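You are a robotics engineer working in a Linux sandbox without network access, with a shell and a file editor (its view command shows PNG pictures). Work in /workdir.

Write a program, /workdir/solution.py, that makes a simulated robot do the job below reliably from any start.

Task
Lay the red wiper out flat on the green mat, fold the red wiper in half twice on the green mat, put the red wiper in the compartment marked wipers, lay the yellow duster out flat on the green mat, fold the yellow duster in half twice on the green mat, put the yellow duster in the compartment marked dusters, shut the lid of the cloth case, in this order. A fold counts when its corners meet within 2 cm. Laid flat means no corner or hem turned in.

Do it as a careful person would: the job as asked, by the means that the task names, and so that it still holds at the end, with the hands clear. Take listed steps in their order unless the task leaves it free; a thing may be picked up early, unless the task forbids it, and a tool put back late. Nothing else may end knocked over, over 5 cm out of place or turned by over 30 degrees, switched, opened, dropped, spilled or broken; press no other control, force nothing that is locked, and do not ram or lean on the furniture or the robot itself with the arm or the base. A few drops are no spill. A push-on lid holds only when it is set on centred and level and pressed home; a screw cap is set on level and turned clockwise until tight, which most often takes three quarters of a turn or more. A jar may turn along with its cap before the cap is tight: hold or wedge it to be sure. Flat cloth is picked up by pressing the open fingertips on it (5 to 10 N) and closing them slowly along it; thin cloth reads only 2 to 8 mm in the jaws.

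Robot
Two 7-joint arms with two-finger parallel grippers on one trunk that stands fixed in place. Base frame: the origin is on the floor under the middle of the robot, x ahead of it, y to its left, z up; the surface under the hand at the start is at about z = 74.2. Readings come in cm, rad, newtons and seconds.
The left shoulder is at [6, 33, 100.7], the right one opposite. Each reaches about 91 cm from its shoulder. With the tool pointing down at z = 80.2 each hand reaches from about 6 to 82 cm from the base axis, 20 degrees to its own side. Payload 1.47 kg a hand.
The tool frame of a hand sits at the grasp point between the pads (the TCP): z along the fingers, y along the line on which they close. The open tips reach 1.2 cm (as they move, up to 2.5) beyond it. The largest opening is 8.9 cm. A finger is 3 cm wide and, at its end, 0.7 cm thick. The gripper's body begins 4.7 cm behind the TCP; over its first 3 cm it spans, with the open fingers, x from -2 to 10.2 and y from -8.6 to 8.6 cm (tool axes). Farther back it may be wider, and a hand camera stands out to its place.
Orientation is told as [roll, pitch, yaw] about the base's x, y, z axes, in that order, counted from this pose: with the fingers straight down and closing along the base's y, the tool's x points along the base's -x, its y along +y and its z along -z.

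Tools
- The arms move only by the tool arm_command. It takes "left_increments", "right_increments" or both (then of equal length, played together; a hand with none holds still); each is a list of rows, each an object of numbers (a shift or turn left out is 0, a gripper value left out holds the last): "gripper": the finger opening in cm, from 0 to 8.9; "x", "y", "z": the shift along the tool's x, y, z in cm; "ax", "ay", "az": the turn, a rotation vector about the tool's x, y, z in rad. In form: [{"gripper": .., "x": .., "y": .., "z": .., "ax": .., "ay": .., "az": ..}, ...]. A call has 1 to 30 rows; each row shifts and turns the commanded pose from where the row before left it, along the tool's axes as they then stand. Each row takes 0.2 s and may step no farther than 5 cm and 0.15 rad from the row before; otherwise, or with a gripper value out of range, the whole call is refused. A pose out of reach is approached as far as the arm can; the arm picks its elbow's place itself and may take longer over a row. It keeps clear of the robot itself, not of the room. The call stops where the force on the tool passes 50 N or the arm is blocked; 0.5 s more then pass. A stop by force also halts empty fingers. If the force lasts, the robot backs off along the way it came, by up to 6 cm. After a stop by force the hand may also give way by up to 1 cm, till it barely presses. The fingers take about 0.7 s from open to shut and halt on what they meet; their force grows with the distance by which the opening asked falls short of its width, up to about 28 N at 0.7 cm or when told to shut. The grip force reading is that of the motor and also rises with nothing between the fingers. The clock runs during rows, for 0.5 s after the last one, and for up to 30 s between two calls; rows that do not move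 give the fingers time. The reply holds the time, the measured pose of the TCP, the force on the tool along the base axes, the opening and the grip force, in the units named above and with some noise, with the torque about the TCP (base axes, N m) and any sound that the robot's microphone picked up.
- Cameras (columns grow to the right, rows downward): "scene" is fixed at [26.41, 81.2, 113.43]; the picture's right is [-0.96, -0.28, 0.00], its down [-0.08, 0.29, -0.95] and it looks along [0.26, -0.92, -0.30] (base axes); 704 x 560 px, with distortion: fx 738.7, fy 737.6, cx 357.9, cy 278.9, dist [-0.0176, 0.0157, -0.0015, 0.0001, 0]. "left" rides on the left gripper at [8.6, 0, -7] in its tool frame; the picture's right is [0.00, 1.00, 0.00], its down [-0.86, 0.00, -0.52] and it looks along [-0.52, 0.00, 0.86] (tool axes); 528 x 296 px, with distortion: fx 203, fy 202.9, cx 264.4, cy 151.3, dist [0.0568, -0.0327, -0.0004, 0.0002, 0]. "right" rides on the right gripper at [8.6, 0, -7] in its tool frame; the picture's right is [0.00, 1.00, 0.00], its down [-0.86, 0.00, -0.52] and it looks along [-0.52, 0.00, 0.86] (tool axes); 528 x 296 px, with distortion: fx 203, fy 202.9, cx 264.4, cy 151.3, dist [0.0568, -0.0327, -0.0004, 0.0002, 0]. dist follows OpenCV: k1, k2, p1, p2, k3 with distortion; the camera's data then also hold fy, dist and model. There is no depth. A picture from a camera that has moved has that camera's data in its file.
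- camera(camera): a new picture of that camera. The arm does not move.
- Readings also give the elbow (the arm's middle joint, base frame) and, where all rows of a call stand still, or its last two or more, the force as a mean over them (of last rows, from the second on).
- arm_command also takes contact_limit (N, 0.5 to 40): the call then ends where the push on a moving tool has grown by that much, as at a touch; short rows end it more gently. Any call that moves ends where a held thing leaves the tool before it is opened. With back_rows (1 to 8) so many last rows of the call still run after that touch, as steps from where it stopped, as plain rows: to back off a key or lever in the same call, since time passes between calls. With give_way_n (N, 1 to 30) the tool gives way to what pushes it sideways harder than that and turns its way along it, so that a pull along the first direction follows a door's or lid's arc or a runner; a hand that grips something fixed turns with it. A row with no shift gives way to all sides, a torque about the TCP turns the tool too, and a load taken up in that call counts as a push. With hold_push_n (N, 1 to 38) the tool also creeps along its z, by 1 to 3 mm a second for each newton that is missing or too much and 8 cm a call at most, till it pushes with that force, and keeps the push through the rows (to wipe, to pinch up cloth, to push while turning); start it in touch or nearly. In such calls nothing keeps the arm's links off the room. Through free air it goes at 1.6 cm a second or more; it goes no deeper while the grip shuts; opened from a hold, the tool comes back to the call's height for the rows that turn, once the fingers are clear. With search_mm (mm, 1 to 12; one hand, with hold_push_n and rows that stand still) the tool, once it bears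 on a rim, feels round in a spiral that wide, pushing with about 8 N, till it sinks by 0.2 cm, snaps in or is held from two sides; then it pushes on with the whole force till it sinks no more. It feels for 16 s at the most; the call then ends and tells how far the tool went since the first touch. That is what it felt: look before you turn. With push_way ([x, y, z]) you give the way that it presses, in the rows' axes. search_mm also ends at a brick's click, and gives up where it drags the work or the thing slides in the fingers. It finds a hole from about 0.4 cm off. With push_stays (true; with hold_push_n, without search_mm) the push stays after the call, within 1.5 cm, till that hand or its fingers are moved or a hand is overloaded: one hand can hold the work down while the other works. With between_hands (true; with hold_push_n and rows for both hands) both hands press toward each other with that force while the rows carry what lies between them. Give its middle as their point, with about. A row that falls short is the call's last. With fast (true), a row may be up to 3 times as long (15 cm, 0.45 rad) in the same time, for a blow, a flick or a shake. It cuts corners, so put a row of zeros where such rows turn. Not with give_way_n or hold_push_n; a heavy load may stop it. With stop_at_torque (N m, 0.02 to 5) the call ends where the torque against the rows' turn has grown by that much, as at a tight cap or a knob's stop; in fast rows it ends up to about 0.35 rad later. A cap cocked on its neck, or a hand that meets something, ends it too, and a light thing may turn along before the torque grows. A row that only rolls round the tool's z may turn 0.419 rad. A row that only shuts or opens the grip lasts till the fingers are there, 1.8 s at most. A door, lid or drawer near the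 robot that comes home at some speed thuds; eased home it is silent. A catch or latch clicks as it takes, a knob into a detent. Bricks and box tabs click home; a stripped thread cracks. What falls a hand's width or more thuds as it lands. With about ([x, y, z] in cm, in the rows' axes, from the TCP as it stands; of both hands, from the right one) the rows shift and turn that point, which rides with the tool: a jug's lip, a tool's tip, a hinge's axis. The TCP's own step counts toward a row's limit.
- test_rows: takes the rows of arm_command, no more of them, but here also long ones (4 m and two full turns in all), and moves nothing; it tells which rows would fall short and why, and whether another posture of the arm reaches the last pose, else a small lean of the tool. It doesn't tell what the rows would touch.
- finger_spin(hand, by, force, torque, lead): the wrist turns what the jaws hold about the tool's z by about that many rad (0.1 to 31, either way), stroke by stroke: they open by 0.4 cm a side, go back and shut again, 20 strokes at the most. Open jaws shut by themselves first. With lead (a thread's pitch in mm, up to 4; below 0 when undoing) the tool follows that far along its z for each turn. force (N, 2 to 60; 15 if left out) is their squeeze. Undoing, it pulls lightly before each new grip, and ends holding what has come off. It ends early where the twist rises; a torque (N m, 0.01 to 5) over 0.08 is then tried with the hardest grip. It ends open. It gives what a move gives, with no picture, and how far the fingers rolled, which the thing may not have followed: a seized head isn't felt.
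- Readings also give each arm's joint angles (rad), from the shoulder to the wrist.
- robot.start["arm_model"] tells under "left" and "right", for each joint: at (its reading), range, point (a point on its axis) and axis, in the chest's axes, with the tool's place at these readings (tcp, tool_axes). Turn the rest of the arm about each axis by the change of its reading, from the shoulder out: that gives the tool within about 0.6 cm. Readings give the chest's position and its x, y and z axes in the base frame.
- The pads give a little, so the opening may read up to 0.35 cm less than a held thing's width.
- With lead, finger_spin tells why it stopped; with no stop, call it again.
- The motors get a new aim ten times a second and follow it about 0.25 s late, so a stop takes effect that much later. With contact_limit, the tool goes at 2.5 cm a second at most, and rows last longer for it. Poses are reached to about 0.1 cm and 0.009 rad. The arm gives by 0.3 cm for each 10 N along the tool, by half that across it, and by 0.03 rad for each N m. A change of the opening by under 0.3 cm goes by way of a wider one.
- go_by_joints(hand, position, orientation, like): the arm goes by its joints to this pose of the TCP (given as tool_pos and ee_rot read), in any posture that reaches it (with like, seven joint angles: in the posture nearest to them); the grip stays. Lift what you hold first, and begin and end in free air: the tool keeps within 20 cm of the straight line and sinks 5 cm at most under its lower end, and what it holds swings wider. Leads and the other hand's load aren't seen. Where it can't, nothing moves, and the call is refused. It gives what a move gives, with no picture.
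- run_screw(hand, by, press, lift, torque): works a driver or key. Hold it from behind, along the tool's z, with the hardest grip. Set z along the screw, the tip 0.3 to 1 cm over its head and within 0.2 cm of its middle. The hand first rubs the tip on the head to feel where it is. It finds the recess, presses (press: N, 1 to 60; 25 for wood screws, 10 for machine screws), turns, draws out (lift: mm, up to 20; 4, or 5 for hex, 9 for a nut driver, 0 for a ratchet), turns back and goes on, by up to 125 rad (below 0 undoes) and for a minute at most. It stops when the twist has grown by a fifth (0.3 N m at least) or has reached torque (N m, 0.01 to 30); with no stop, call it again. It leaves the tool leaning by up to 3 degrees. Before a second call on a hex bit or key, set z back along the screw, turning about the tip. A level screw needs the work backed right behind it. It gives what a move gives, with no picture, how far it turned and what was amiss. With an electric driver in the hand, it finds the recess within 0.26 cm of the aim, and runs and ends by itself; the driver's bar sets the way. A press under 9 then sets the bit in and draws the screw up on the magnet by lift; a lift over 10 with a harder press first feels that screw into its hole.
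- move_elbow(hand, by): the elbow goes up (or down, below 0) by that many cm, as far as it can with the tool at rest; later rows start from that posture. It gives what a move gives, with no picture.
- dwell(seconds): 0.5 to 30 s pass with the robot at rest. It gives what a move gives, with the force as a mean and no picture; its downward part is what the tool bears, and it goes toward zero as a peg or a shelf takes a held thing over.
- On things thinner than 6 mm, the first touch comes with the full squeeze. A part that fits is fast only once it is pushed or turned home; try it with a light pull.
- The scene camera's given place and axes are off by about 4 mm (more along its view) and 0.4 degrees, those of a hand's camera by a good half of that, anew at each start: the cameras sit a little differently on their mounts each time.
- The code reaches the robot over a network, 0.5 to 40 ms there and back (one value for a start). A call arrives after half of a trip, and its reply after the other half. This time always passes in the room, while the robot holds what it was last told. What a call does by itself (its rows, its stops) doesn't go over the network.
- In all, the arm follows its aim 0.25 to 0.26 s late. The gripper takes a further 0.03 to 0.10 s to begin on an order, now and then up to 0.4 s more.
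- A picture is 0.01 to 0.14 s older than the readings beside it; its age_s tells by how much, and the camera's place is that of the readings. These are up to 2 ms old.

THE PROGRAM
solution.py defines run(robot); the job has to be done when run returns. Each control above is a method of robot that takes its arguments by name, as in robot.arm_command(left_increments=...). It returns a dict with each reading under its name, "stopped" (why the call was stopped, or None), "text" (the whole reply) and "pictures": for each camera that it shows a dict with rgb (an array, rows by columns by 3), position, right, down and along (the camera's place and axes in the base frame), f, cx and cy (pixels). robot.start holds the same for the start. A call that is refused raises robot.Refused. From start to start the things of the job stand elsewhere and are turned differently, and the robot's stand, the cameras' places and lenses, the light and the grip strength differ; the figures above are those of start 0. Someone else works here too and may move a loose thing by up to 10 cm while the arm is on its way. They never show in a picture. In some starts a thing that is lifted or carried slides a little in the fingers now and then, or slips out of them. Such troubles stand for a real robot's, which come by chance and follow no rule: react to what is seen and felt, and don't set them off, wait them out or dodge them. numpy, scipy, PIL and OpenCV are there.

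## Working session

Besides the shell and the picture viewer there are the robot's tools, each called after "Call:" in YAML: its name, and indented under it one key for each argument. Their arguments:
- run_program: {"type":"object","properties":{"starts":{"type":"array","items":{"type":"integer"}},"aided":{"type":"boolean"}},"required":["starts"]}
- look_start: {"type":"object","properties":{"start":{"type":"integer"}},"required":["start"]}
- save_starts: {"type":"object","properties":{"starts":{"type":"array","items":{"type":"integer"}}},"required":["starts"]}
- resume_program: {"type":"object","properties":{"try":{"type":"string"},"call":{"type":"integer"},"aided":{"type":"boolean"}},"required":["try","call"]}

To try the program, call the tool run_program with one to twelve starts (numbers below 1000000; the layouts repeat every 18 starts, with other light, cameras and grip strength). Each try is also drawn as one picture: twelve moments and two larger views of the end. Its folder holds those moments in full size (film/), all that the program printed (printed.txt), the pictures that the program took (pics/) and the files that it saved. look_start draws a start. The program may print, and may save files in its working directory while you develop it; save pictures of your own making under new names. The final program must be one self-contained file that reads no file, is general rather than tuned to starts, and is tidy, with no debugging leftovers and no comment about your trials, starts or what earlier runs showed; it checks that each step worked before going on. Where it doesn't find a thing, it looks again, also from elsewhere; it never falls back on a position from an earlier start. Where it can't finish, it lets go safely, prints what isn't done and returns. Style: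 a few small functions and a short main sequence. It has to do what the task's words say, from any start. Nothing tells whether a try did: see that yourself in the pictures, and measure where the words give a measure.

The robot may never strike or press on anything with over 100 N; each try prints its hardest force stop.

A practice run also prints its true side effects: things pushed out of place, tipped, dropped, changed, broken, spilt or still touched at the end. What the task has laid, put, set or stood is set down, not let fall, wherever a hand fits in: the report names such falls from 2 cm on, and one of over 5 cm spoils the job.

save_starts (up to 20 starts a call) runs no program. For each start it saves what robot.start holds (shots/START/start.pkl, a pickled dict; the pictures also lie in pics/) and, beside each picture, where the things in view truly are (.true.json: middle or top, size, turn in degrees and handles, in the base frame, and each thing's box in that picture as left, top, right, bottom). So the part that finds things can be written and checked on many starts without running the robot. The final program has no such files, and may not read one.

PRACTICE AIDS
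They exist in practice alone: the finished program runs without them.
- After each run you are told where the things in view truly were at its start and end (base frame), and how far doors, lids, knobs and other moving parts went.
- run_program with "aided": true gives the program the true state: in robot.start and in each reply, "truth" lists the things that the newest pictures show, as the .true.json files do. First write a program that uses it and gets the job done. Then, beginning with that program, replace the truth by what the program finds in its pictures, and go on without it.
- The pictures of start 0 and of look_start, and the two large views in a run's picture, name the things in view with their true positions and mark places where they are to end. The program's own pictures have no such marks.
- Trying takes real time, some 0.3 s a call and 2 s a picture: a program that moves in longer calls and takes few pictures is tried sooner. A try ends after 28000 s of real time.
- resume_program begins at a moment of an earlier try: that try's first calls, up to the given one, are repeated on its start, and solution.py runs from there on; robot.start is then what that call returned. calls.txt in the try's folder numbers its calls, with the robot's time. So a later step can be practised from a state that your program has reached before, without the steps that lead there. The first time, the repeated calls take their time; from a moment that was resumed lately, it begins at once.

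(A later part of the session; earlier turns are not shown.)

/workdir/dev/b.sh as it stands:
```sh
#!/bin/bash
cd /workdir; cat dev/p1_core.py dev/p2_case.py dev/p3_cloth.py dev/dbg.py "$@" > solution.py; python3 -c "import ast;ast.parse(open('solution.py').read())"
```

```bash
cd /workdir; cat src/b_case.py; cat src/spy.py; cat src/b.sh; cat dev/x1.py
```

```text
# ---------------------------------------------------------------- the mat and the case

MAT_HALF = 21.0
CASE_HALF = np.array([9.7, 19.2])   # half its depth (front to hinge) and half its length
CASE_HEIGHT = 4.5
HINGE = np.array([9.9, 4.7])        # from the middle of the foot: backward, up
LID = 20.9
LID_OPEN = np.radians(110)
FORK = 5.8                          # the opening with which the fingers straddle the lid


def find_mat(views):
    """The middle of the green mat, or None unless the pictures show all of its sides."""
    points = from_cells(np.argwhere(opened(sum(v.from_above(v.colour["green"]) for v in views) > 0.6, 7)))
    if len(points) * CELL ** 2 > 300:
        low, high = np.percentile(points, 0.1, axis=0), np.percentile(points, 99.9, axis=0)
        if np.abs((high - low) / 2 - MAT_HALF).max() < 1.5:
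            return (low + high) / 2


def mat_border(view, mat):
    """The picture's points where the mat meets the bare table."""
    green, near_table = opened(view.colour["green"], 3), grown(view.colour["pale"], 7) & view.clear
    steps = [np.argwhere((np.diff(green, axis=a) != 0) & np.delete(near_table, 0, a)) + 0.5 * np.eye(2)[a] for a in (0, 1)]
    pixels = np.vstack(steps)[:, ::-1]
    pixels = pixels[np.abs(pixels[:, 0] - view.camera["cx"]) < 0.9 * view.camera["f"]]
    return pixels[np.abs(np.abs(on_plane(view.camera, pixels, TABLE) - mat).max(1) - MAT_HALF) < 1.5]


def calibrate(rig, mat):
    """Finds how the right camera really sits on its hand, from pictures of the mat taken with the hand turned three ways."""
    rig.mounts["right"] = np.zeros(6)
    views = [rig.look_down(mat + [0, side], 44, CLEAR, turn) for side, turn in
             ((min(-10, -16 - mat[1]), 1.9), (-2, np.pi), (min(8, 5 - mat[1]), 4.7))]
    borders = [(v.camera, mat_border(v, mat)) for v in views]
    if min(len(pixels) for _, pixels in borders) < 150:
        raise Trouble("too little of the mat is to be seen")

    def misfit(x):
        points = np.vstack([on_plane(remounted(camera, x[:6]), pixels, TABLE) for camera, pixels in borders]) - x[6:8]
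        off = np.abs(points @ np.column_stack([way(x[10]), leftward(way(x[10]))])) - x[8:10]
        return np.r_[off.max(1), 20 * x[:3], 0.3 * x[3:6]]

    rig.mounts["right"] = least_squares(misfit, np.r_[np.zeros(6), mat, MAT_HALF, MAT_HALF, 0], loss="soft_l1", f_scale=0.15).x[:6]


def on_case(case, points):
    """Points (toward the hinge, along it, up) of a case at (x, y, turn), in the base frame."""
    points, back = np.asarray(points, float), way(case[2])
    return np.concatenate([case[:2] + points[..., :1] * back + points[..., 1:2] * leftward(back),
                           TABLE - 0.1 + points[..., 2:]], -1)


def on_lid(angle, out, side):
    return np.array([HINGE[0] - out * np.cos(angle), side, HINGE[1] + out * np.sin(angle)])


def case_faces(angle):
    """The outlines of the case's foot, walls and lid, in its own frame."""
    ring = np.array([[-1, -1], [-1, 1], [1, 1], [1, -1]]) * CASE_HALF
    faces = [[[*p, 0] for p in ring]]
    faces += [[[*a, 0], [*b, 0], [*b, CASE_HEIGHT], [*a, CASE_HEIGHT]] for a, b in zip(ring, np.roll(ring, 1, 0))]
    faces += [[on_lid(angle, out, side * CASE_HALF[1]) for out, side in ((0, -1), (0, 1), (LID, 1), (LID, -1))]]
    faces = np.array(faces, float)
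    share = np.linspace(0, 1, 6, endpoint=False)[:, None]
    return (faces[:, :, None] * (1 - share) + np.roll(faces, -1, 1)[:, :, None] * share).reshape(len(faces), -1, 3)


def case_evidence(view):
    """+1 where the picture shows the case or what lies in it, -1 where it shows something else."""
    blue = opened(view.colour["blue"], 3)
    outlines, _ = cv2.findContours(blue, cv2.RETR_EXTERNAL, cv2.CHAIN_APPROX_SIMPLE)
    solid = cv2.drawContours(np.zeros_like(blue), outlines, -1, 1, -1) > 0
    other = view.colour["pale"] | view.colour["green"]
    return (np.where(solid, 1, np.where(other, -1, 0)) * view.clear).astype(np.float32)


def case_shadow(view, case, angle):
    """The share of each pixel that a case with its lid at an angle would cover."""
    drawn = np.zeros(view.clear.shape, np.uint8)
    for outline in view.pixels(on_case(case, case_faces(angle)))[0]:
        cv2.fillPoly(drawn, [np.int32(np.clip(outline, -2000, 2000) * 16)], 255, cv2.LINE_AA, 4)
    return drawn / np.float32(255)


def case_overlap(views, case, angle):
    """The overlap, from 0 to 1, of a case standing there with the patch that the pictures show in its place."""
    both = either = 0
    for view in views:
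        signs, drawn = case_evidence(view), case_shadow(view, case, angle) > 0.5
        parts = cv2.connectedComponents(np.uint8(signs > 0))[1]
        patch = np.isin(parts, parts[drawn & (signs > 0)])
        both, either = both + (patch & drawn).sum(), either + (patch | drawn & (signs < 0)).sum()
    return both / max(either, 3000)


def rough_cases(views, evidence, angle):
    """For every way that the case may be turned, its best place in a coarse search of the whole table."""
    body = [[a, b, 2.0] for a in (-8, 0, 8) for b in (-17, -8, 0, 8, 17)]
    spots = np.array(body + [on_lid(angle, out, b) for out in (9, 18) for b in (-17, -8, 0, 8, 17)])
    maps = {z: sum(v.from_above(e, TABLE + z) for v, e in zip(views, evidence)) for z in set(spots[:, 2])}
    places = np.stack(np.meshgrid(np.arange(34, 86, 1.5), np.arange(-70, 30, 1.5)), -1)
    for turn in np.radians(np.arange(0, 360, 10)):
        offsets = on_case(np.array([0, 0, turn]), spots)[:, :2]
        score = sum(maps[z][tuple(np.int32(to_cells(places + d)).transpose(2, 0, 1))] for d, z in zip(offsets, spots[:, 2]))
        yield np.array([*places.reshape(-1, 2)[gaussian_filter(score, 1.5).argmax()], turn])


def fit_case(views, angle=LID_OPEN, overlap=0.93):
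    """The (x, y, turn) of the case with its lid at an angle, or None unless the pictures bear it out."""
    evidence = [case_evidence(v) for v in views]

    def misfit(case):
        return -sum(cv2.sumElems(case_shadow(view, case, angle) * signs)[0] for view, signs in zip(views, evidence))

    def refined(case, size):
        simplex = case + np.vstack([np.zeros(3), np.diag([size, size, size / 20])])
        return minimize(misfit, case, method="Nelder-Mead", options={"initial_simplex": simplex, "xatol": size / 25, "fatol": 5}).x

    case = refined(min((refined(c, 3.0) for c in sorted(rough_cases(views, evidence, angle), key=misfit)[:4]), key=misfit), 0.8)
    seen = np.any([v.sample(v.clear, on_case(case, case_faces(angle)[:1])) > 0.5 for v in views], 0).mean()
    return case if case_overlap(views, case, angle) > overlap and seen > 0.7 else None


def survey(rig):
    """Finds the mat and the case."""
    views = [View(rig.robot.start["pictures"][h]) for h in HANDS] + [rig.look_down(LOOKOUTS[0], 54, CLEAR)]
    for spot in LOOKOUTS[1:]:
        views.append(rig.look_down(spot, 54, CLEAR))
        mat, case = find_mat(views), fit_case(views)
        if mat is not None and case is not None:
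            return mat, case
    raise Trouble("the mat or the case is not to be seen")


def find_case(rig, guess):
    """Looks for the open case where it is thought to be, then all over the table."""
    views = []
    for spot in [guess[:2] + [4, 0], *LOOKOUTS]:
        views.append(rig.look_down(spot, 50, CLEAR))
        case = fit_case(views)
        if case is not None and np.linalg.norm(case[:2] - spot) > 12:
            case = fit_case([rig.look_down(case[:2] + [4, 0], 50, CLEAR)])
        if case is not None:
            return case
    raise Trouble("the open case is not to be seen")


def carry_case(rig, case, goal, turning_spot):
    """Lifts the case a little by its divider, turns it over a free spot and sets it down at the goal."""
    first, last = (aim("right", c[:2] + 2.0 * way(c[2]), TABLE + 4.4, c[2]) for c in (case, goal))
    rig.travel({"right": shifted(first, z=6)}, CLEAR, grip=2.8)
    if case_overlap([rig.look("right")], case, LID_OPEN) < 0.9 or not rig.move({"right": [first]}, contact_limit=8):
        raise Trouble("the case is no longer where it was seen")
    rig.grip(["right"], 0)
    rig.rise(["right"], 1.3, 6)
    if not rig.holds("right") or rig.state["right_ft_force"][2] > -4:
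        raise Trouble("the case has not come up with the hand")
    stops = [pose(turning_spot, first[2], p[3]) for p in (first, last) if abs(last[3] - first[3]) > 0.4] + [last]
    rig.move({"right": [shifted(p, z=1.3) for p in stops]}, 15)
    rig.move({"right": [shifted(last, z=-0.2)]}, contact_limit=14)
    rig.grip(["right"], 2.0)
    rig.rise(["right"], 7)


def move_case(rig, mat, case, goal):
    """Carries the case till it is seen to stand at the goal. The array `case` follows its place."""
    for _ in range(4):
        case[:] = find_case(rig, case)
        if np.linalg.norm(case[:2] - goal[:2]) < 2 and abs(wrapped(case[2] - goal[2])) < 0.2:
            return
        carry_case(rig, case, goal, np.array([max(mat[0], 50), mat[1] - 35]))
        case[:] = goal
    raise Trouble("the case does not get to its place")


def lid_path(hand, case, side, slant, flip):
    """The poses by which the open fingers straddle the lid's front edge (side 0) or a side edge, and lead it down."""
    path = []
    for angle in np.linspace(LID_OPEN, 0.1, 22):
        out, under = np.array([-np.cos(angle), 0, np.sin(angle)]), np.array([-np.sin(angle), 0, -np.cos(angle)])
        spot = on_lid(angle, LID - 3 * abs(side), side * CASE_HALF[1])
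        finger = unit([0.7 * slant - 0.3, -side, -1] if side else [np.interp(angle, [0.3, 1.57], [0.9, 0]), slant, -1])
        jaw = flip * unit(np.cross(out if side else [0, 1, 0], finger))
        spot -= np.interp(angle, [1.1, 1.57], [FORK / 2, 0]) * jaw * np.sign(jaw @ under)
        spot += (np.interp(angle, [0, 1.2], [1.4, 2.5]) - tips(FORK)) * finger
        place, frame = on_case(case, spot), Rotation.from_euler("z", case[2]).apply([np.cross(jaw, finger), jaw, finger]).T
        path.append(pose_of(place, frame, bearing(outward(hand, place)) + LEAST_TURN[hand] + np.pi))
    back, away = -6 * axes(path[0])[:, 2], 3.0 * (side * leftward(way(case[2])) if side else -way(case[2]))
    return [shifted(path[0], back[:2], back[2]), *path, shifted(path[-1], away, -1.5), shifted(path[-1], 1.3 * away, 4)]


def awkwardness(hand, mat, path):
    """How near a path takes the arm to its limits and to the other arm, and the hand to the table or the wall behind it."""
    hull = np.array([p[:3] + np.array([[11, 0, -7], [0, 7.5, -6], [0, -7.5, -6], [0, 0, -30]]) @ axes(p).T for p in path])
    spans, turn = [stretch(hand, p) for p in path], max(abs(twist(hand, p)) for p in path)
    crowding = 36 - np.linalg.norm(hull - SHOULDER[hand] * [1, -1, 1], axis=-1).min()
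    excess = [max(spans) - 61, 30 - min(spans), 10 * (turn - 2.4), crowding, TABLE + 2.5 - hull[..., 2].min(), hull[..., 0].max() - mat[0] - 31]
    return np.maximum(excess, 0).sum() + 0.3 * turn


def shut_lid(rig, mat, case):
    """Leads the lid down between the open fingers, and checks that the case is shut."""
    plans = [(hand, lid_path(hand, case, side, slant, flip), 0.5 * abs(side) + abs(slant))
             for hand, side, slant, flip in product(HANDS, (0, 1, -1), (0, 0.5, -0.5, 1, -1), (1, -1))]
    hand, path = cheapest([(cost + awkwardness(hand, mat, path), (hand, path)) for hand, path, cost in plans])[1]
    rig.travel({hand: path[0]}, CLEAR, grip=FORK)
    if not (rig.move({hand: path[1:2]}, contact_limit=8) and rig.move({hand: path[2:]}, contact_limit=14)):
        back = -6 * axes(rig.where(hand))[:, 2]
        rig.move({hand: [shifted(rig.where(hand), back[:2], back[2])]}, 8)
    if not is_shut(rig, case):
        case[:] = find_case(rig, case)
        raise Trouble("the lid is not shut")


def is_shut(rig, case):
    """Whether the case is seen with its lid down and no cloth showing."""
    view = rig.look_down(case[:2] + [4, 0], 50, CLEAR)
    found = fit_case([view], angle=0.0, overlap=0.78)
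    return found is not None and max(view.sample(view.colour[c], on_case(found, case_faces(0.0))).mean() for c in ("red", "yellow")) < 0.05


# ================================================================ development hooks
import os, glob, builtins, traceback
START = int(os.getcwd().split('start')[-1].split('_')[0]) if 'start' in os.getcwd() else -1
def _r(x):
    if isinstance(x, (np.ndarray, float, np.floating)): return np.round(np.asarray(x, float), 2).tolist()
    if isinstance(x, (tuple, list)): return [_r(y) for y in x]
    if isinstance(x, Outline):
        d = way(STRIP) if 380 < x.area < 500 else X
        return f'area={x.area:.0f} whole={x.whole} mid={_r(x.middle)} size={_r(np.r_[x.lengths(d), x.lengths(leftward(d))])} blunt={len(x.blunt_corners())} flaw={x.flaw():.2f}'
    if isinstance(x, dict): return {k: _r(v) for k, v in x.items()}
    return x
def log(*a):
    with open('log.txt', 'a') as f: builtins.print(*[_r(x) for x in a], file=f)
def print(*a):
    log('PRINT', *a)
    if a[0].startswith(('Done', 'Giving')): builtins.print(a[0][:150])
class Spy:
    def __init__(self, robot):
        self.r = robot; self.start = robot.start; self.Refused = robot.Refused; self.n = 0; self.t0 = time.time(); self.truth = {}
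    def __getattr__(self, name):
        def call(**kw):
            try: r = getattr(self.r, name)(**kw)
            except self.Refused as e:
                log('REFUSED', name, str(e)[:200]); raise
            self.n += 1
            for t in r.get('truth') or []: self.truth[t['name']] = t
            if name == 'camera':
                log(f'#{self.n} pic', max(glob.glob('pics/*.png'), key=lambda f: int(f[5:].split('_')[0])), *([] if kw['camera'] == 'scene' else [Rig.where(RIG, kw['camera']), RIG.opening(kw['camera'])]))
            elif 'time_s' in r:
                hs = [h for h in HANDS if h + '_increments' in kw or kw.get('hand') == h] or HANDS
                log(f"#{self.n} t={r['time_s']} real={time.time()-self.t0:.0f}", '' if name == 'arm_command' else name, *[f"{h[0]}:{r[h+'_tool_pos']} f={r[h+'_ft_force']} w={r[h+'_gripper_width']} q={np.round(r[h+'_joint angles'],1).tolist()} ez={r[h+'_elbow'][2]:.0f}".replace(', ', ',') for h in hs], str(r['stopped'] or '')[:110], *[l for l in r['text'].split('\n') if 'sound' in l or 'short' in l or 'heard' in l])
            return r
        return call
def _wrap(name, enter):
    f = globals()[name]
    def g(*a, **k):
        if enter: log('>>', name)
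        out = f(*a, **k)
        if not enter: log('==', name, out, *([(t['centre'], t['yaw']) for t in [RIG.robot.truth.get('cloth case')] if t] if name == 'fit_case' else []))
        if name == 'calibrate': log('MOUNT', json.dumps(RIG.mounts['right'].tolist()))
        return out
    g.__name__ = name; globals()[name] = g
import json
for _n in 'find_cloth find_hems fit_case find_mat is_shut'.split(): _wrap(_n, False)
for _n in 'calibrate carry_case open_up lay_out unroll iron fetch lay_flat fold_first fold_second fold_down stow shut_lid put_away'.split(): _wrap(_n, True)
_init = Rig.__init__
def _rig_init(self, robot):
    global RIG
    RIG = self; _init(self, Spy(robot))
Rig.__init__ = _rig_init
_run = run
def run(robot):
    try: (experiment if 'experiment' in globals() else _run)(robot)
    except Exception:
        log('CRASH', traceback.format_exc()); builtins.print(traceback.format_exc()[-300:])
#!/bin/bash
# b.sh final | b.sh [extra files]
cd /workdir
if [ "$1" = final ]; then cat src/a_core.py src/b_case.py src/c_cloth.py > solution.py; else cat src/a_core.py src/b_case.py src/c_cloth.py src/spy.py "$@" > solution.py; fi
python3 -c "import ast;ast.parse(open('solution.py').read())"

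class Late(Exception): pass
_lay_out = lay_out
def lay_out(rig, *a):
    if rig.state['time_s'] > 620: raise Late()
    return _lay_out(rig, *a)
def experiment(robot):
    rig = Rig(robot)
    rig.retreat()
    mat, home = persist(rig, survey)
    case = home.copy()
    colour, sense = (("red", 1), ("yellow", -1))[START % 2]
    try:
        park_case(rig, mat, case)
        persist(rig, calibrate, mat)
        put_away(rig, mat, case, colour, sense)
        log('PRINT STOWED')
    except (Late, Trouble) as e:
        log('FAILED', e); rig.retreat()
    persist(rig, move_case, mat, case, home - [*(1.5 * outward("right", home)), 0])
    persist(rig, shut_lid, mat, case, tries=2)
    rig.retreat()
```

```bash
cd /workdir; ls runs | tr '\n' ' '; echo; ls runs/021*/pics | tr '\n' ' '; cat dev/mont.py; cat dev/tips.py; cat dev/flow.sh dev/lg.sh; nproc; free -g
```

```text
002_start2 003_start11 003_start13 003_start14 003_start2 004_start0 004_start10 004_start15 004_start3 004_start4 004_start5 004_start6 004_start9 005_start0 005_start1 005_start16 005_start2 005_start3 005_start4 005_start5 005_start7 006_start1 006_start109 006_start127 006_start145 006_start163 006_start19 006_start37 006_start55 006_start73 006_start91 007_start0 007_start1 007_start2 007_start3 007_start4 007_start5 007_start6 007_start7 008_start0 008_start1 008_start10 008_start11 008_start2 008_start3 008_start4 008_start5 008_start6 008_start7 008_start8 008_start9 009_start0 009_start1 009_start10 009_start11 009_start2 009_start3 009_start4 009_start5 009_start6 009_start7 009_start8 009_start9 010_start0 010_start1 010_start10 010_start11 010_start2 010_start3 010_start4 010_start5 010_start6 010_start7 010_start8 010_start9 011_start9 012_start9 013_start9 014_start9 015_start9 016_start9 017_start9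 018_start9 019_start9 020_start9 021_start9 022_start0 022_start1 022_start10 022_start11 022_start2 022_start3 022_start4 022_start5 022_start6 022_start7 022_start8 022_start9 023_start0 023_start1 023_start10 023_start11 023_start2 023_start3 023_start4 023_start5 023_start6 023_start7 023_start8 023_start9 024_start1 024_start10 024_start12 024_start13 024_start16 024_start17 024_start3 024_start4 024_start5 024_start6 024_start8 024_start9 
140_right.json 140_right.png 152_right.json 152_right.png 158_right.json 158_right.png 162_right.json 162_right.png 165_right.json 165_right.png 167_right.json 167_right.png 170_right.json 170_right.png 173_right.json 173_right.png 176_right.json 176_right.png 178_right.json 178_right.png 179_left.json 179_left.png 182_scene.json 182_scene.png 189_right.json 189_right.png import sys, glob
from PIL import Image, ImageDraw
def mont(files, out, cols=3, w=528):
    ims=[Image.open(f).convert('RGB') for f in files]
    ims=[i.resize((w,int(i.height*w/i.width)),Image.LANCZOS) for i in ims]
    rows=[ims[i:i+cols] for i in range(0,len(ims),cols)]
    H=[max(i.height for i in r) for r in rows]
    W=Image.new('RGB',(cols*w,sum(H))); k=0
    for j,r in enumerate(rows):
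        for i,im in enumerate(r):
            W.paste(im,(i*w,sum(H[:j]))); ImageDraw.Draw(W).text((i*w+3,sum(H[:j])+3),files[k].replace('runs/','').replace('pics/',''),fill='cyan'); k+=1
    W.save(out)
if __name__=='__main__':
    cols=int(sys.argv[1]); w=int(sys.argv[2])
    mont(sys.argv[3:],'dev/m.png',cols,w)
# tips.py run_start ... : zoom on the four-tip corner and the hem-side fold corner of every packet picture (ticks = 1 cm)
import sys; A=sys.argv[1:]
exec(open('/workdir/dev/cl.py').read().split("if __name__")[0]); exec(open('/workdir/src/b_case.py').read()); exec(open('/workdir/src/c_cloth.py').read())
tiles=[]
for spec in A:
    run=spec.replace('_','_start'); prev=''
    for step,n,pic,c,flaw in finds(run):
        v=View(load(pic)); dist=v.camera['position'][2]-TABLE
        if dist>36: continue
        z=TABLE+(0.6 if dist<30 else 1.0)
        col,o=min(((col,Outline(v,col,z)) for col in ('red','yellow')),key=lambda o: np.linalg.norm(o[1].middle-c) if o[1].found else 1e9)
        if o.area>300 or (dist>30 and c[1]>-18 and prev=='fold_down'): prev=step; continue
        prev=step
        s=1 if col=='red' else -1; fr=o.frame(); p=fr[np.argmax(fr@[-s,-1])]
        t=top(pic,p+[1.2*s,1.2],z,3.5,35,f'{spec} #{n} '+('mat' if dist<30 else 'case'),1.5)
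        for k in range(7): cv2.line(t,(k*35,240),(k*35,245),(255,255,255));cv2.line(t,(240,k*35),(245,k*35),(255,255,255))
        tiles.append(t)
grid(tiles,6,'/workdir/dev/m.png')
#!/bin/bash
# flow.sh RUN [starts]: one paragraph per start
cd /workdir; r=$1; shift; ss="$@"; [ -z "$ss" ] && ss=$(ls -d runs/${r}_start* | sed 's/.*start//' | sort -n)
for s in $ss; do echo "--- $s"; python3 - runs/${r}_start$s/log.txt <<'PY'
import sys,re
out=[];n=0
for l in open(sys.argv[1]):
    l=l.rstrip()
    if l.startswith('#'):
        n=l.split()[0]
        m=re.search(r'(force on the tool[^;]*|blocked[^;]*|passed[^;]*|thud[^.]*|left the[^.]*)',l)
        if m and 'as much as was asked' not in l: out.append(f'[{n} {m.group(1)[:40]}]')
        elif m: out.append(f'[{n}c]')
    elif l.startswith('>>'): out.append(l[3:]+n)
    elif l.startswith(('PRINT','FAILED','CRASH')): out.append('<'+l[:110]+'>')
    elif l.startswith('== find_cloth'):
        m=re.search(r'area=(\d+).*size=(.*) blunt=(\d) flaw=(.*)',l); a=int(m.group(1))
        out.append(f'({a} b{m.group(3)} f{float(m.group(4)):.1f})' if a>500 or a<190 or 300<a<400 else f"({a} {' '.join('%.1f'%x for x in eval(m.group(2)))})")
    elif l.startswith('== find_hems'): out.append('hems'+l[13:])
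    elif l.startswith('== is_shut'): out.append(l[3:])
print(' '.join(out))
PY
done
#!/bin/bash
# lg.sh RUN_START from to [q]: compact log lines
cd /workdir; python3 - "$@" <<'PY'
import sys,re
r,s=sys.argv[1].split('_'); a,b=int(sys.argv[2]),int(sys.argv[3]); n=0
for l in open(f'runs/{r}_start{s}/log.txt'):
    if l.startswith('#'): n=int(l.split()[0][1:])
    if a<=n<=b:
        l=re.sub(r' real=\d+','',l.rstrip())
        l=re.sub(r'l:\[4[78]\.\d+,(49|50)\.\d+,1(09|10)\.\d+\][^:]*?ez=\d+','',l); l=re.sub(r'r:\[4[78]\.\d+,-5[12]\.\d+,1(09|10)\.\d+\][^:]*?ez=\d+','',l)
        if len(sys.argv)<5: l=re.sub(r' q=\[.*?\] ez=\d+','',l)
        l=l.replace('the force on the tool changed by as much as was asked','CONTACT').split('; the commanded')[0]
        print(l[:220])
PY
2
               total        used        free      shared  buff/cache   available
Mem:               3           0           3           0           0           3
Swap:              0           0           0
```

```bash
cd /workdir; cd runs/021_start9/pics; cd /workdir; python3 dev/mont.py 2 800 runs/021_start9/pics/{162,165,167,170,173,176,178}_right.png runs/021_start9/pics/182_scene.png
```

```text
(no output)
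```

View /workdir/dev/m.png

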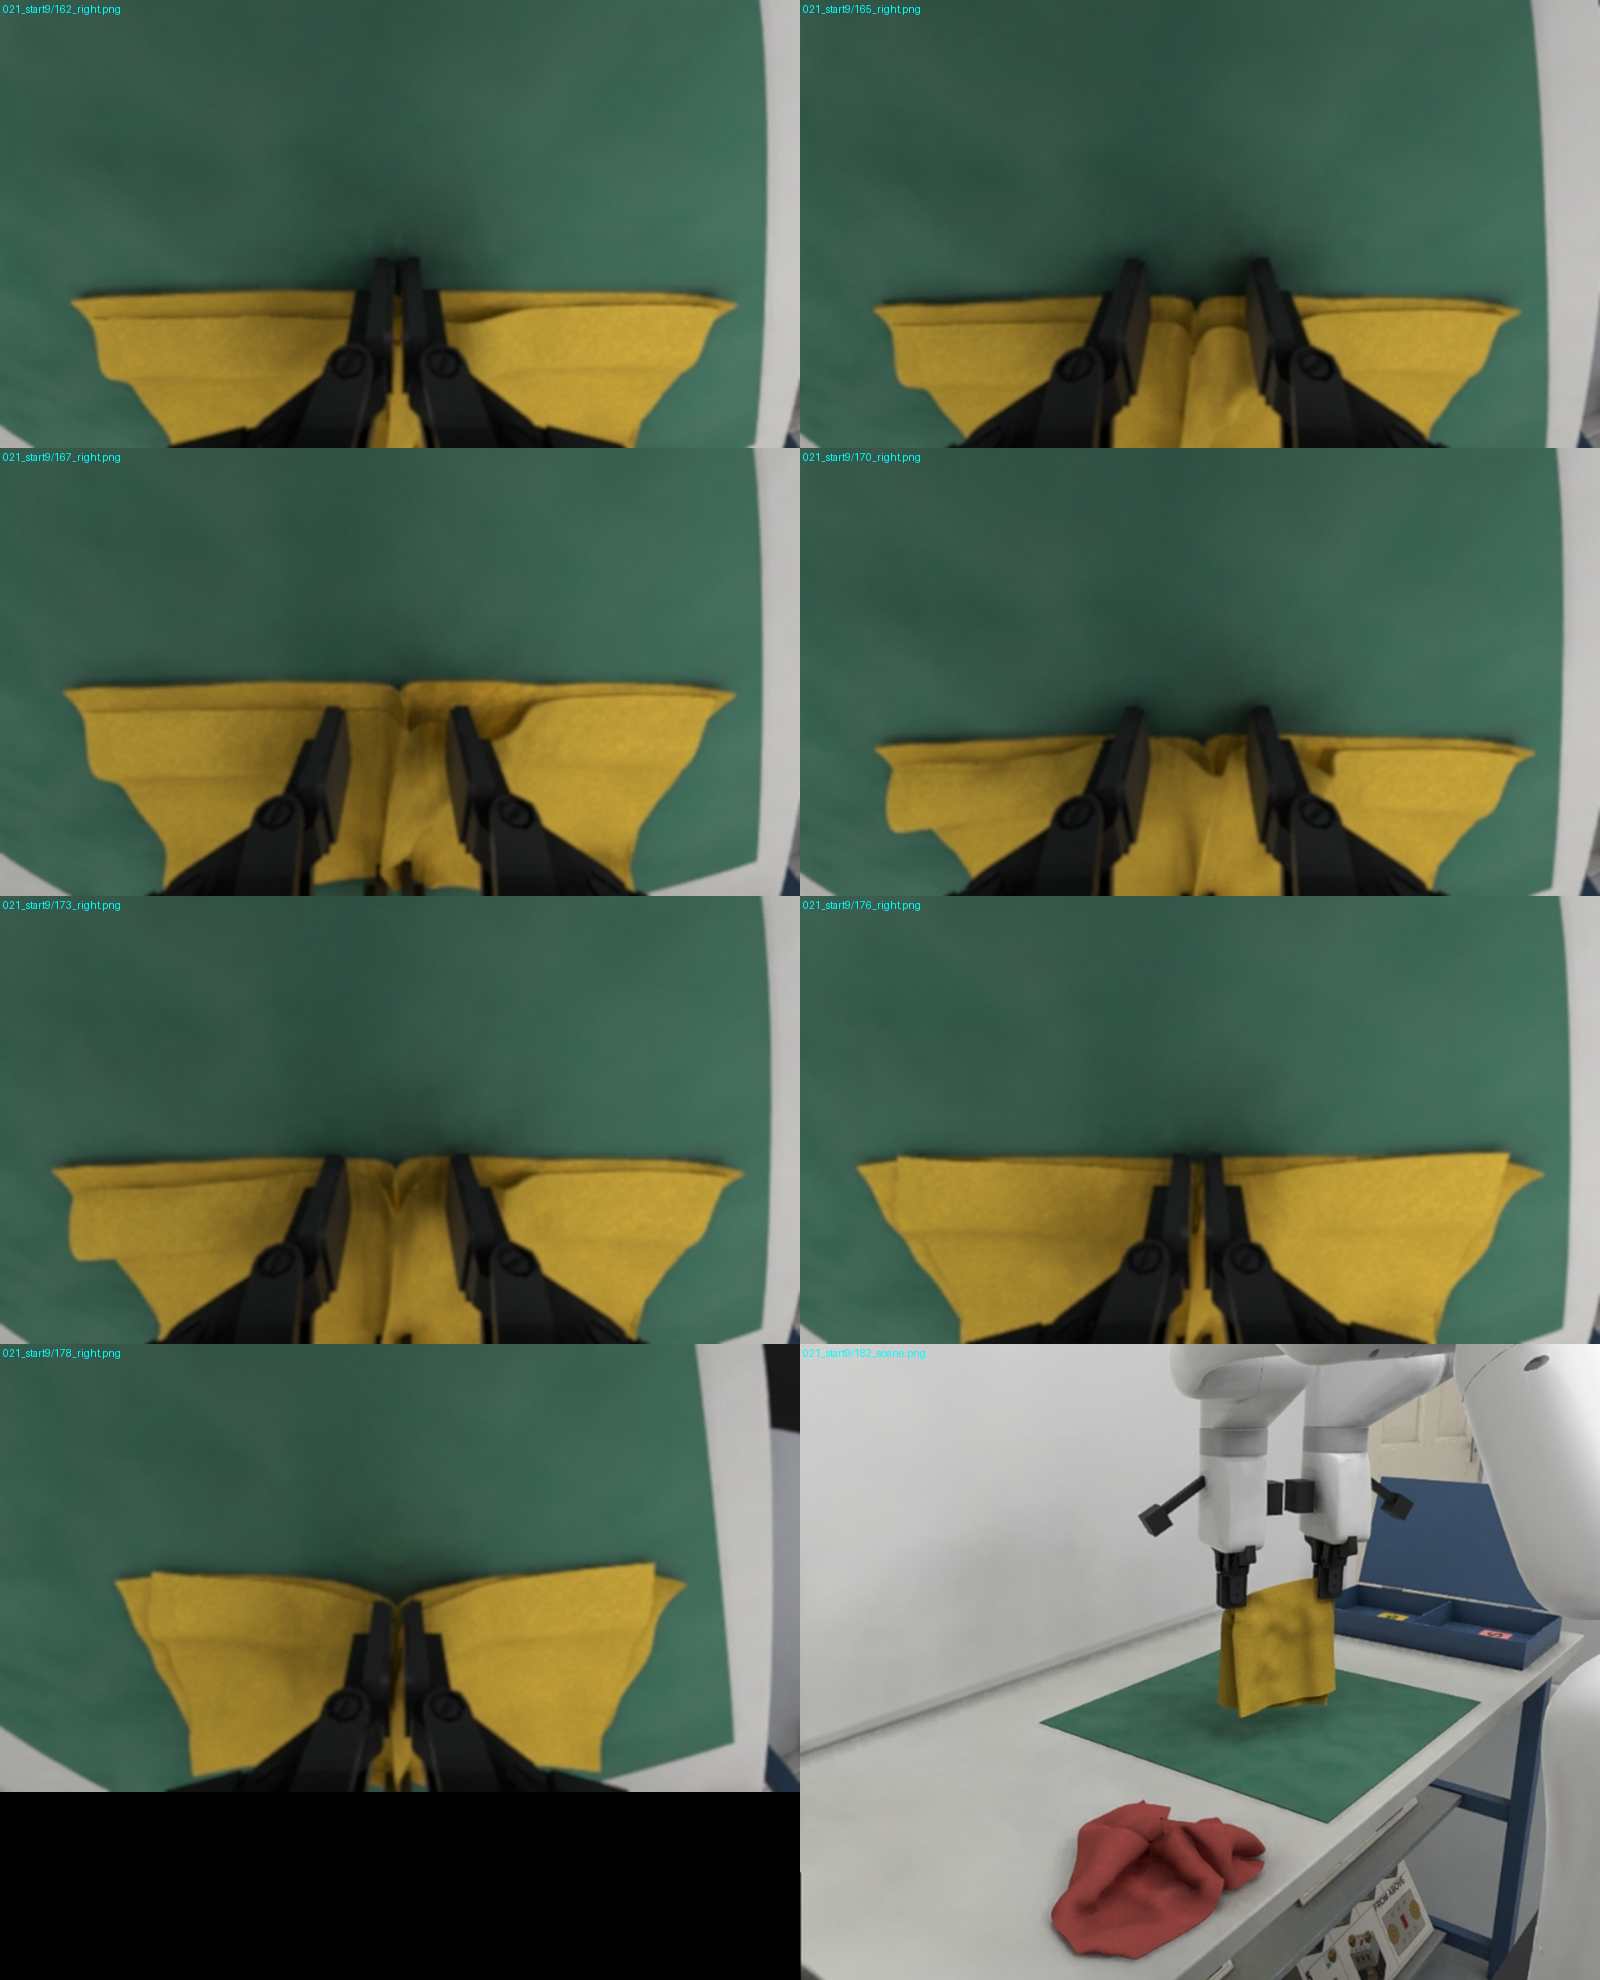

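```bash
cd /workdir; cat dev/e18.py; dev/flow.sh 024 1 4 | cut -c1-1200; cut -c1-200 runs/021_start9/log.txt | sed -n 1,70p
```

```text
def rub(rig, hand, p, shift, force=5):
    rig.move({hand: [p]}, 10); n = int(np.linalg.norm(shift)/0.4) + 1
    rig.command({hand: [{}]*3 + [row_between(p, p + [*(shift/n), 0, 0, 0, 0], None)]*n + [{}]}, hold_push_n=force)
def run(robot):
    L = Lab(robot, 'yellow', [58.8, -14]); rig = L.rig
    p = pose([45., 14.], TABLE + 6, turnable('left', [45., 14.], np.pi))
    rig.travel({'left': p + [0, 0, 4, 0, 0, 0]}, grip=0.3); rig.move({'left': [p]}, 10)
    rig.command({'left': [{}]*12}, hold_push_n=10)
    for k in range(3): rig.command({'left': [row_between(p, p + [0, 0.4, 0, 0, 0, 0], None)]*5}, hold_push_n=10)
    rise(rig, ['left'], 8)
    goal = np.array([54., -10])
    o = L.see('right', goal + [2, 0], 38)
    fold, raw = ordered(o, way(1.05))
    O, E = fold.mean(0), raw.mean(0); u = unit(O - E); U = np.array([*u, 0, 0, 0, 0]); Z = np.array([0, 0, 1., 0, 0, 0])
    a, b = O - 0.6*u, E - 0.7*u
    c = (a + b)/2; span = np.linalg.norm(a - b); log('span', span)
    P = Pair(c, bearing(u) - np.pi/2, span, 0.0); ps = P.at(c, P.angle, 0.4)
    p = ps['right'] + 2.8*U
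    rig.travel({'right': p + 3*Z}, TABLE + 12, grip=4.4); rub(rig, 'right', p, 2.4*u)
    rise(rig, ['right'], 1.5, speed=6)
    rig.travel({h: p + Z for h, p in ps.items()}, TABLE + 5, grip=4.4); L.snap('right')
    rig.move({h: [p] for h, p in ps.items()}, speed=15)
    stroke(rig, {h: Grasp(p, 0) for h, p in ps.items()}, 4.4, 0, 8.0); L.snap('right')
    rig.move({'right': [ps['right'] + 0.2*Z]}, 5); rig.grip(['right'], 4.0); L.snap('right')
    log('MARK')
    rig.move({'right': [ps['right'] + 0.8*Z, ps['right'] + 0.8*Z + 2.2*U]}, 5); L.snap('right')
    rub(rig, 'right', ps['right'] + 2.2*U + 0.1*Z, -2.3*u); L.snap('right')
    here = rig.where('right')
    rig.move({'right': [here + 0.8*Z, ps['right'] + 0.6*Z + 1.9*U, ps['right'] + 0.15*Z + 1.9*U]}, 5); L.snap('right')
    rig.command({'right': [{'gripper': float(w), 'z': float(tips(w + 0.5) - tips(w))} for w in np.arange(3.5, -0.1, -0.5)]})
    rig.grip(HANDS, 0); L.snap('right')
    P = Pair(c + 0.95*u, P.angle, span - 1.9, 0.0)
    rise(rig, ps, 2.5, speed=5, grip=0)
    L.snap('right'); L.snap('left')
    if not holding(rig, HANDS): return
    goal = np.array([49., -4])
    hang_and_lay(L, P, goal, -P.angle, 0.9, sense=-1)
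    o = L.see('right', goal, 24)
--- 1
carry_case#9 calibrate#22 put_away#28 lay_flat#30 (289 14.0 14.4 18.2 19.8) open_up#33 lay_out#50 [#52c] (432 12.4 31.1 8.2 15.1) lay_out#64 [#66c] (746 b1 f4.7) unroll#72 (843 b0 f1.2) unroll#82 (834 b0 f1.4) lay_out#96 [#98c] (768 b0 f3.5) unroll#104 (821 b0 f2.3) unroll#112 (803 b1 f3.3) lay_out#126 [#128c] (785 b0 f4.1) unroll#134 (843 b0 f1.4) unroll#142 (821 b0 f2.4) lay_out#156 [#158c] <PRINT laying out the yellow cloth: the left arm fell short; going on> (778 b0 f4.6) lay_out#174 [#176c] (675 b0 f7.5) lay_out#188 [#190c] (801 b0 f2.8) unroll#196 (863 b0 f0.6) fold_first#204 fold_down#210 (444 14.5 15.0 30.2 30.0) fold_second#217 hems[0.05, 0.0] hems[0.65, 1.6] fold_down#237 (231 15.8 16.2 14.6 15.7) stow#244 carry_case#246 [#253c] (232 15.7 16.3 14.6 15.6) (230 15.0 16.4 14.8 15.1) <PRINT STOWED> carry_case#277 [#285c] shut_lid#291 [#294 thud] is_shut True
--- 4
carry_case#9 calibrate#21 put_away#27 lay_flat#29 (271 12.4 13.7 18.5 22.8) open_up#32 lay_out#49 [#51c] (619 b1 f6.2) lay_out#63 [#65c] (735 b1 f3.7) unroll#71 (799 b1 f3.6) lay_out#85 [#87c] (763 b0 f2.8) unroll#93 (871 b0 f0.4) fold_first#101 fold_down#107 (444 14.9 14.9 30.1 29.9) fold_second#114 hems[-0.0, 0.0] hems[0.1, 2.05] fold_down#134 (237 15.8 16.4 15.0 14.9) stow#141 carry_case#143 [#150c] (233 15.6 16.2 14.9 14.8) (229 13.6 14.8 19.4 14.7) <PRINT the red cloth: the packet's corners do not meet; laying it out anew> (213 12.1 14.9 16.7 15.1) fetch#176 (205 12.0 15.7 11.2 15.8) carry_case#187 lay_flat#199 (204 14.7 16.4 12.5 14.3) open_up#201 lay_out#217 [#219c] (305 b2 f18.5) open_up#226 lay_out#243 [#245c] (389 b2 f12.6) lay_out#257 [#259c] (769 b1 f4.2) unroll#265 [#270 left the tool; the commanded pose is now] <PRINT laying out the red cloth: a move was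 stopped (stopped in row 3 (left hand): the held thing left the tool> (838 b0 f1.1) <FAILED> carry_case#289 shut_lid#301 [#304 thud] is_shut True
#1 t=264.1 real=2 l:[40.21, 25.95, 110.2] f=[0.5, 0.5, 0.3] w=1.76 j7=0.236 r:[48.32, -9.95, 96.69] f=[0.3, -0.5, 0.6] w=8.85 j7=0.747 
#2 t=267.0 real=8 l:[44.97, 14.18, 84.23] f=[0.3, 0.3, -0.2] w=0.37 j7=0.459 
#3 t=268.1 real=12 l:[45.05, 13.96, 80.27] f=[-0.6, 0.1, -0.4] w=0.37 j7=0.471 
#4 t=271.0 real=37 l:[45.1, 13.92, 76.87] f=[-2.1, 0.1, 9.7] w=0.37 j7=0.478 
#5 t=272.5 real=50 l:[45.25, 15.72, 76.87] f=[-0.5, -1.4, 10.5] w=0.37 j7=0.429 
#6 t=274.0 real=63 l:[45.25, 17.72, 76.88] f=[-0.2, -2.3, 10.9] w=0.37 j7=0.384 
#7 t=275.5 real=74 l:[45.29, 19.78, 76.88] f=[-0.4, -2.7, 10.8] w=0.37 j7=0.332 
#8 t=276.4 real=80 l:[44.97, 20.04, 84.31] f=[0.7, -0.4, -1.1] w=0.37 j7=0.325 
#9 t=278.8 real=85 l:[40.17, 26.02, 110.14] f=[-0.5, -0.1, 0.1] w=0.37 j7=0.208 
#10 t=280.1 real=89 r:[50.25, -10.06, 102.73] f=[0.6, 0.4, 1.4] w=8.85 j7=0.668 
#11 pic ['pics/152_right.png']
outline 436.68 True [54.27, -9.99] [14.84, 29.93] frame [[37.76, -8.85], [63.36, -23.79], [70.53, -11.2], [45.32, 3.7]] deficit [0.67, 0.6, 0.15, 0.15]
span 14.67
#12 t=285.1 real=98 r:[51.73, -14.42, 80.0] f=[-0.5, 0.2, -0.4] w=4.38 j7=2.464 
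#13 t=286.0 real=101 r:[51.59, -14.53, 77.08] f=[-0.2, 0.6, -0.5] w=4.38 j7=2.47 
#14 t=288.8 real=117 r:[52.8, -12.56, 76.79] f=[-0.9, -1.2, 5.1] w=4.38 j7=2.499 
#15 t=289.7 real=122 r:[52.76, -12.51, 78.06] f=[0.3, -0.7, -0.4] w=4.38 j7=2.498 
#16 t=292.9 real=130 l:[57.79, -4.33, 78.17] f=[-0.2, 0.6, 0.3] w=4.36 j7=1.735 r:[50.13, -16.76, 78.07] f=[0.6, -0.1, 0.5] w=4.38 j7=2.431 
#17 pic ['pics/158_right.png']
#18 t=293.6 real=136 l:[57.67, -4.24, 77.13] f=[0.0, -0.2, 0.1] w=4.36 j7=1.735 r:[50.28, -17.01, 77.17] f=[0.1, 0.3, 0.8] w=4.38 j7=2.424 
#19 t=302.2 real=205 l:[57.84, -4.35, 76.89] f=[-0.6, 1.6, 7.5] w=0.8 j7=1.726 r:[50.49, -16.89, 76.81] f=[-0.4, -1.4, 8.4] w=0.27 j7=2.419 
#20 pic ['pics/162_right.png']
#21 t=302.9 real=212 r:[50.06, -16.92, 76.9] f=[1.7, 2.9, 0.5] w=0.27 j7=2.426 
#22 t=304.0 real=220 r:[50.0, -17.06, 76.9] f=[0.1, -0.5, -0.2] w=3.95 j7=2.428 
#23 pic ['pics/165_right.png']
MARK
#24 t=305.5 real=233 r:[51.31, -14.92, 77.83] f=[-1.1, 0.5, 0.8] w=3.95 j7=2.459 
#25 pic ['pics/167_right.png']
#26 t=306.2 real=240 r:[51.36, -15.1, 77.25] f=[-0.5, -0.3, -0.2] w=3.95 j7=2.449 
#27 t=308.8 real=262 r:[50.39, -16.86, 76.86] f=[1.5, 2.1, 5.4] w=4.01 j7=2.409 
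#28 pic ['pics/170_right.png']
#29 t=310.2 real=274 r:[50.87, -15.55, 76.91] f=[-0.2, 0.3, 1.7] w=3.97 j7=2.454 
#30 pic ['pics/173_right.png']
#31 t=323.4 real=371 r:[50.96, -15.51, 76.98] f=[-0.9, -0.2, 1.0] w=0.44 j7=2.459 
#32 t=324.1 real=377 l:[57.84, -4.39, 76.89] f=[0.1, 1.3, 7.6] w=0.76 j7=1.728 r:[50.96, -15.51, 76.99] f=[-0.7, -1.6, 1.4] w=0.44 j7=2.459 
#33 pic ['pics/176_right.png']
#34 t=325.7 real=394 l:[57.67, -4.28, 78.73] f=[-0.1, -0.9, 0.3] w=0.22 j7=1.724 r:[50.96, -15.52, 79.41] f=[0.1, 0.0, 0.3] w=0.44 j7=2.461 
#35 pic ['pics/178_right.png']
#36 pic ['pics/179_left.png']
#37 t=327.8 real=418 l:[57.67, -4.14, 93.23] f=[-0.4, 1.0, -0.2] w=0.22 j7=1.703 r:[51.27, -15.34, 93.13] f=[1.1, 0.5, -1.2] w=0.44 j7=2.466 
#38 pic ['pics/182_scene.png']
#39 t=329.7 real=438 l:[59.0, 2.37, 93.1] f=[0.9, 0.6, -0.1] w=0.22 j7=2.108 r:[58.86, -10.4, 93.22] f=[-0.5, 0.2, 0.3] w=0.44 j7=1.965 
#40 t=332.9 real=467 l:[43.07, 2.38, 77.95] f=[0.4, -0.6, 3.1] w=0.22 j7=2.279 r:[43.03, -10.27, 77.74] f=[0.3, 0.9, 0.6] w=0.49 j7=2.136 
#41 t=333.8 real=474 l:[42.96, 2.46, 77.69] f=[0.1, -1.0, 0.1] w=1.9 j7=2.283 r:[42.96, -10.3, 77.67] f=[0.1, 0.2, -0.1] w=1.99 j7=2.136 
#42 t=336.1 real=486 l:[38.88, 2.37, 84.66] f=[0.7, -0.1, -0.8] w=1.9 j7=2.33 r:[38.96, -10.4, 84.73] f=[-0.1, -0.6, -0.2] w=1.99 j7=2.173 
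#43 t=340.2 real=493 l:[40.07, 26.15, 110.16] f=[0.7, -0.2, 0.1] w=1.9 j7=0.344 
#44 t=343.9 real=500 r:[43.34, -4.0, 88.7] f=[-0.3, 0.4, 0.1] w=8.89 j7=1.068 
#45 pic ['pics/189_right.png']
outline 229.88 True [48.76, -3.81] [15.17, 15.88] frame [[40.23, -10.65], [56.13, -11.55], [56.52, 3.8], [41.66, 3.8]] deficit [0.53, 0.98, 0.61, 1.58]
```

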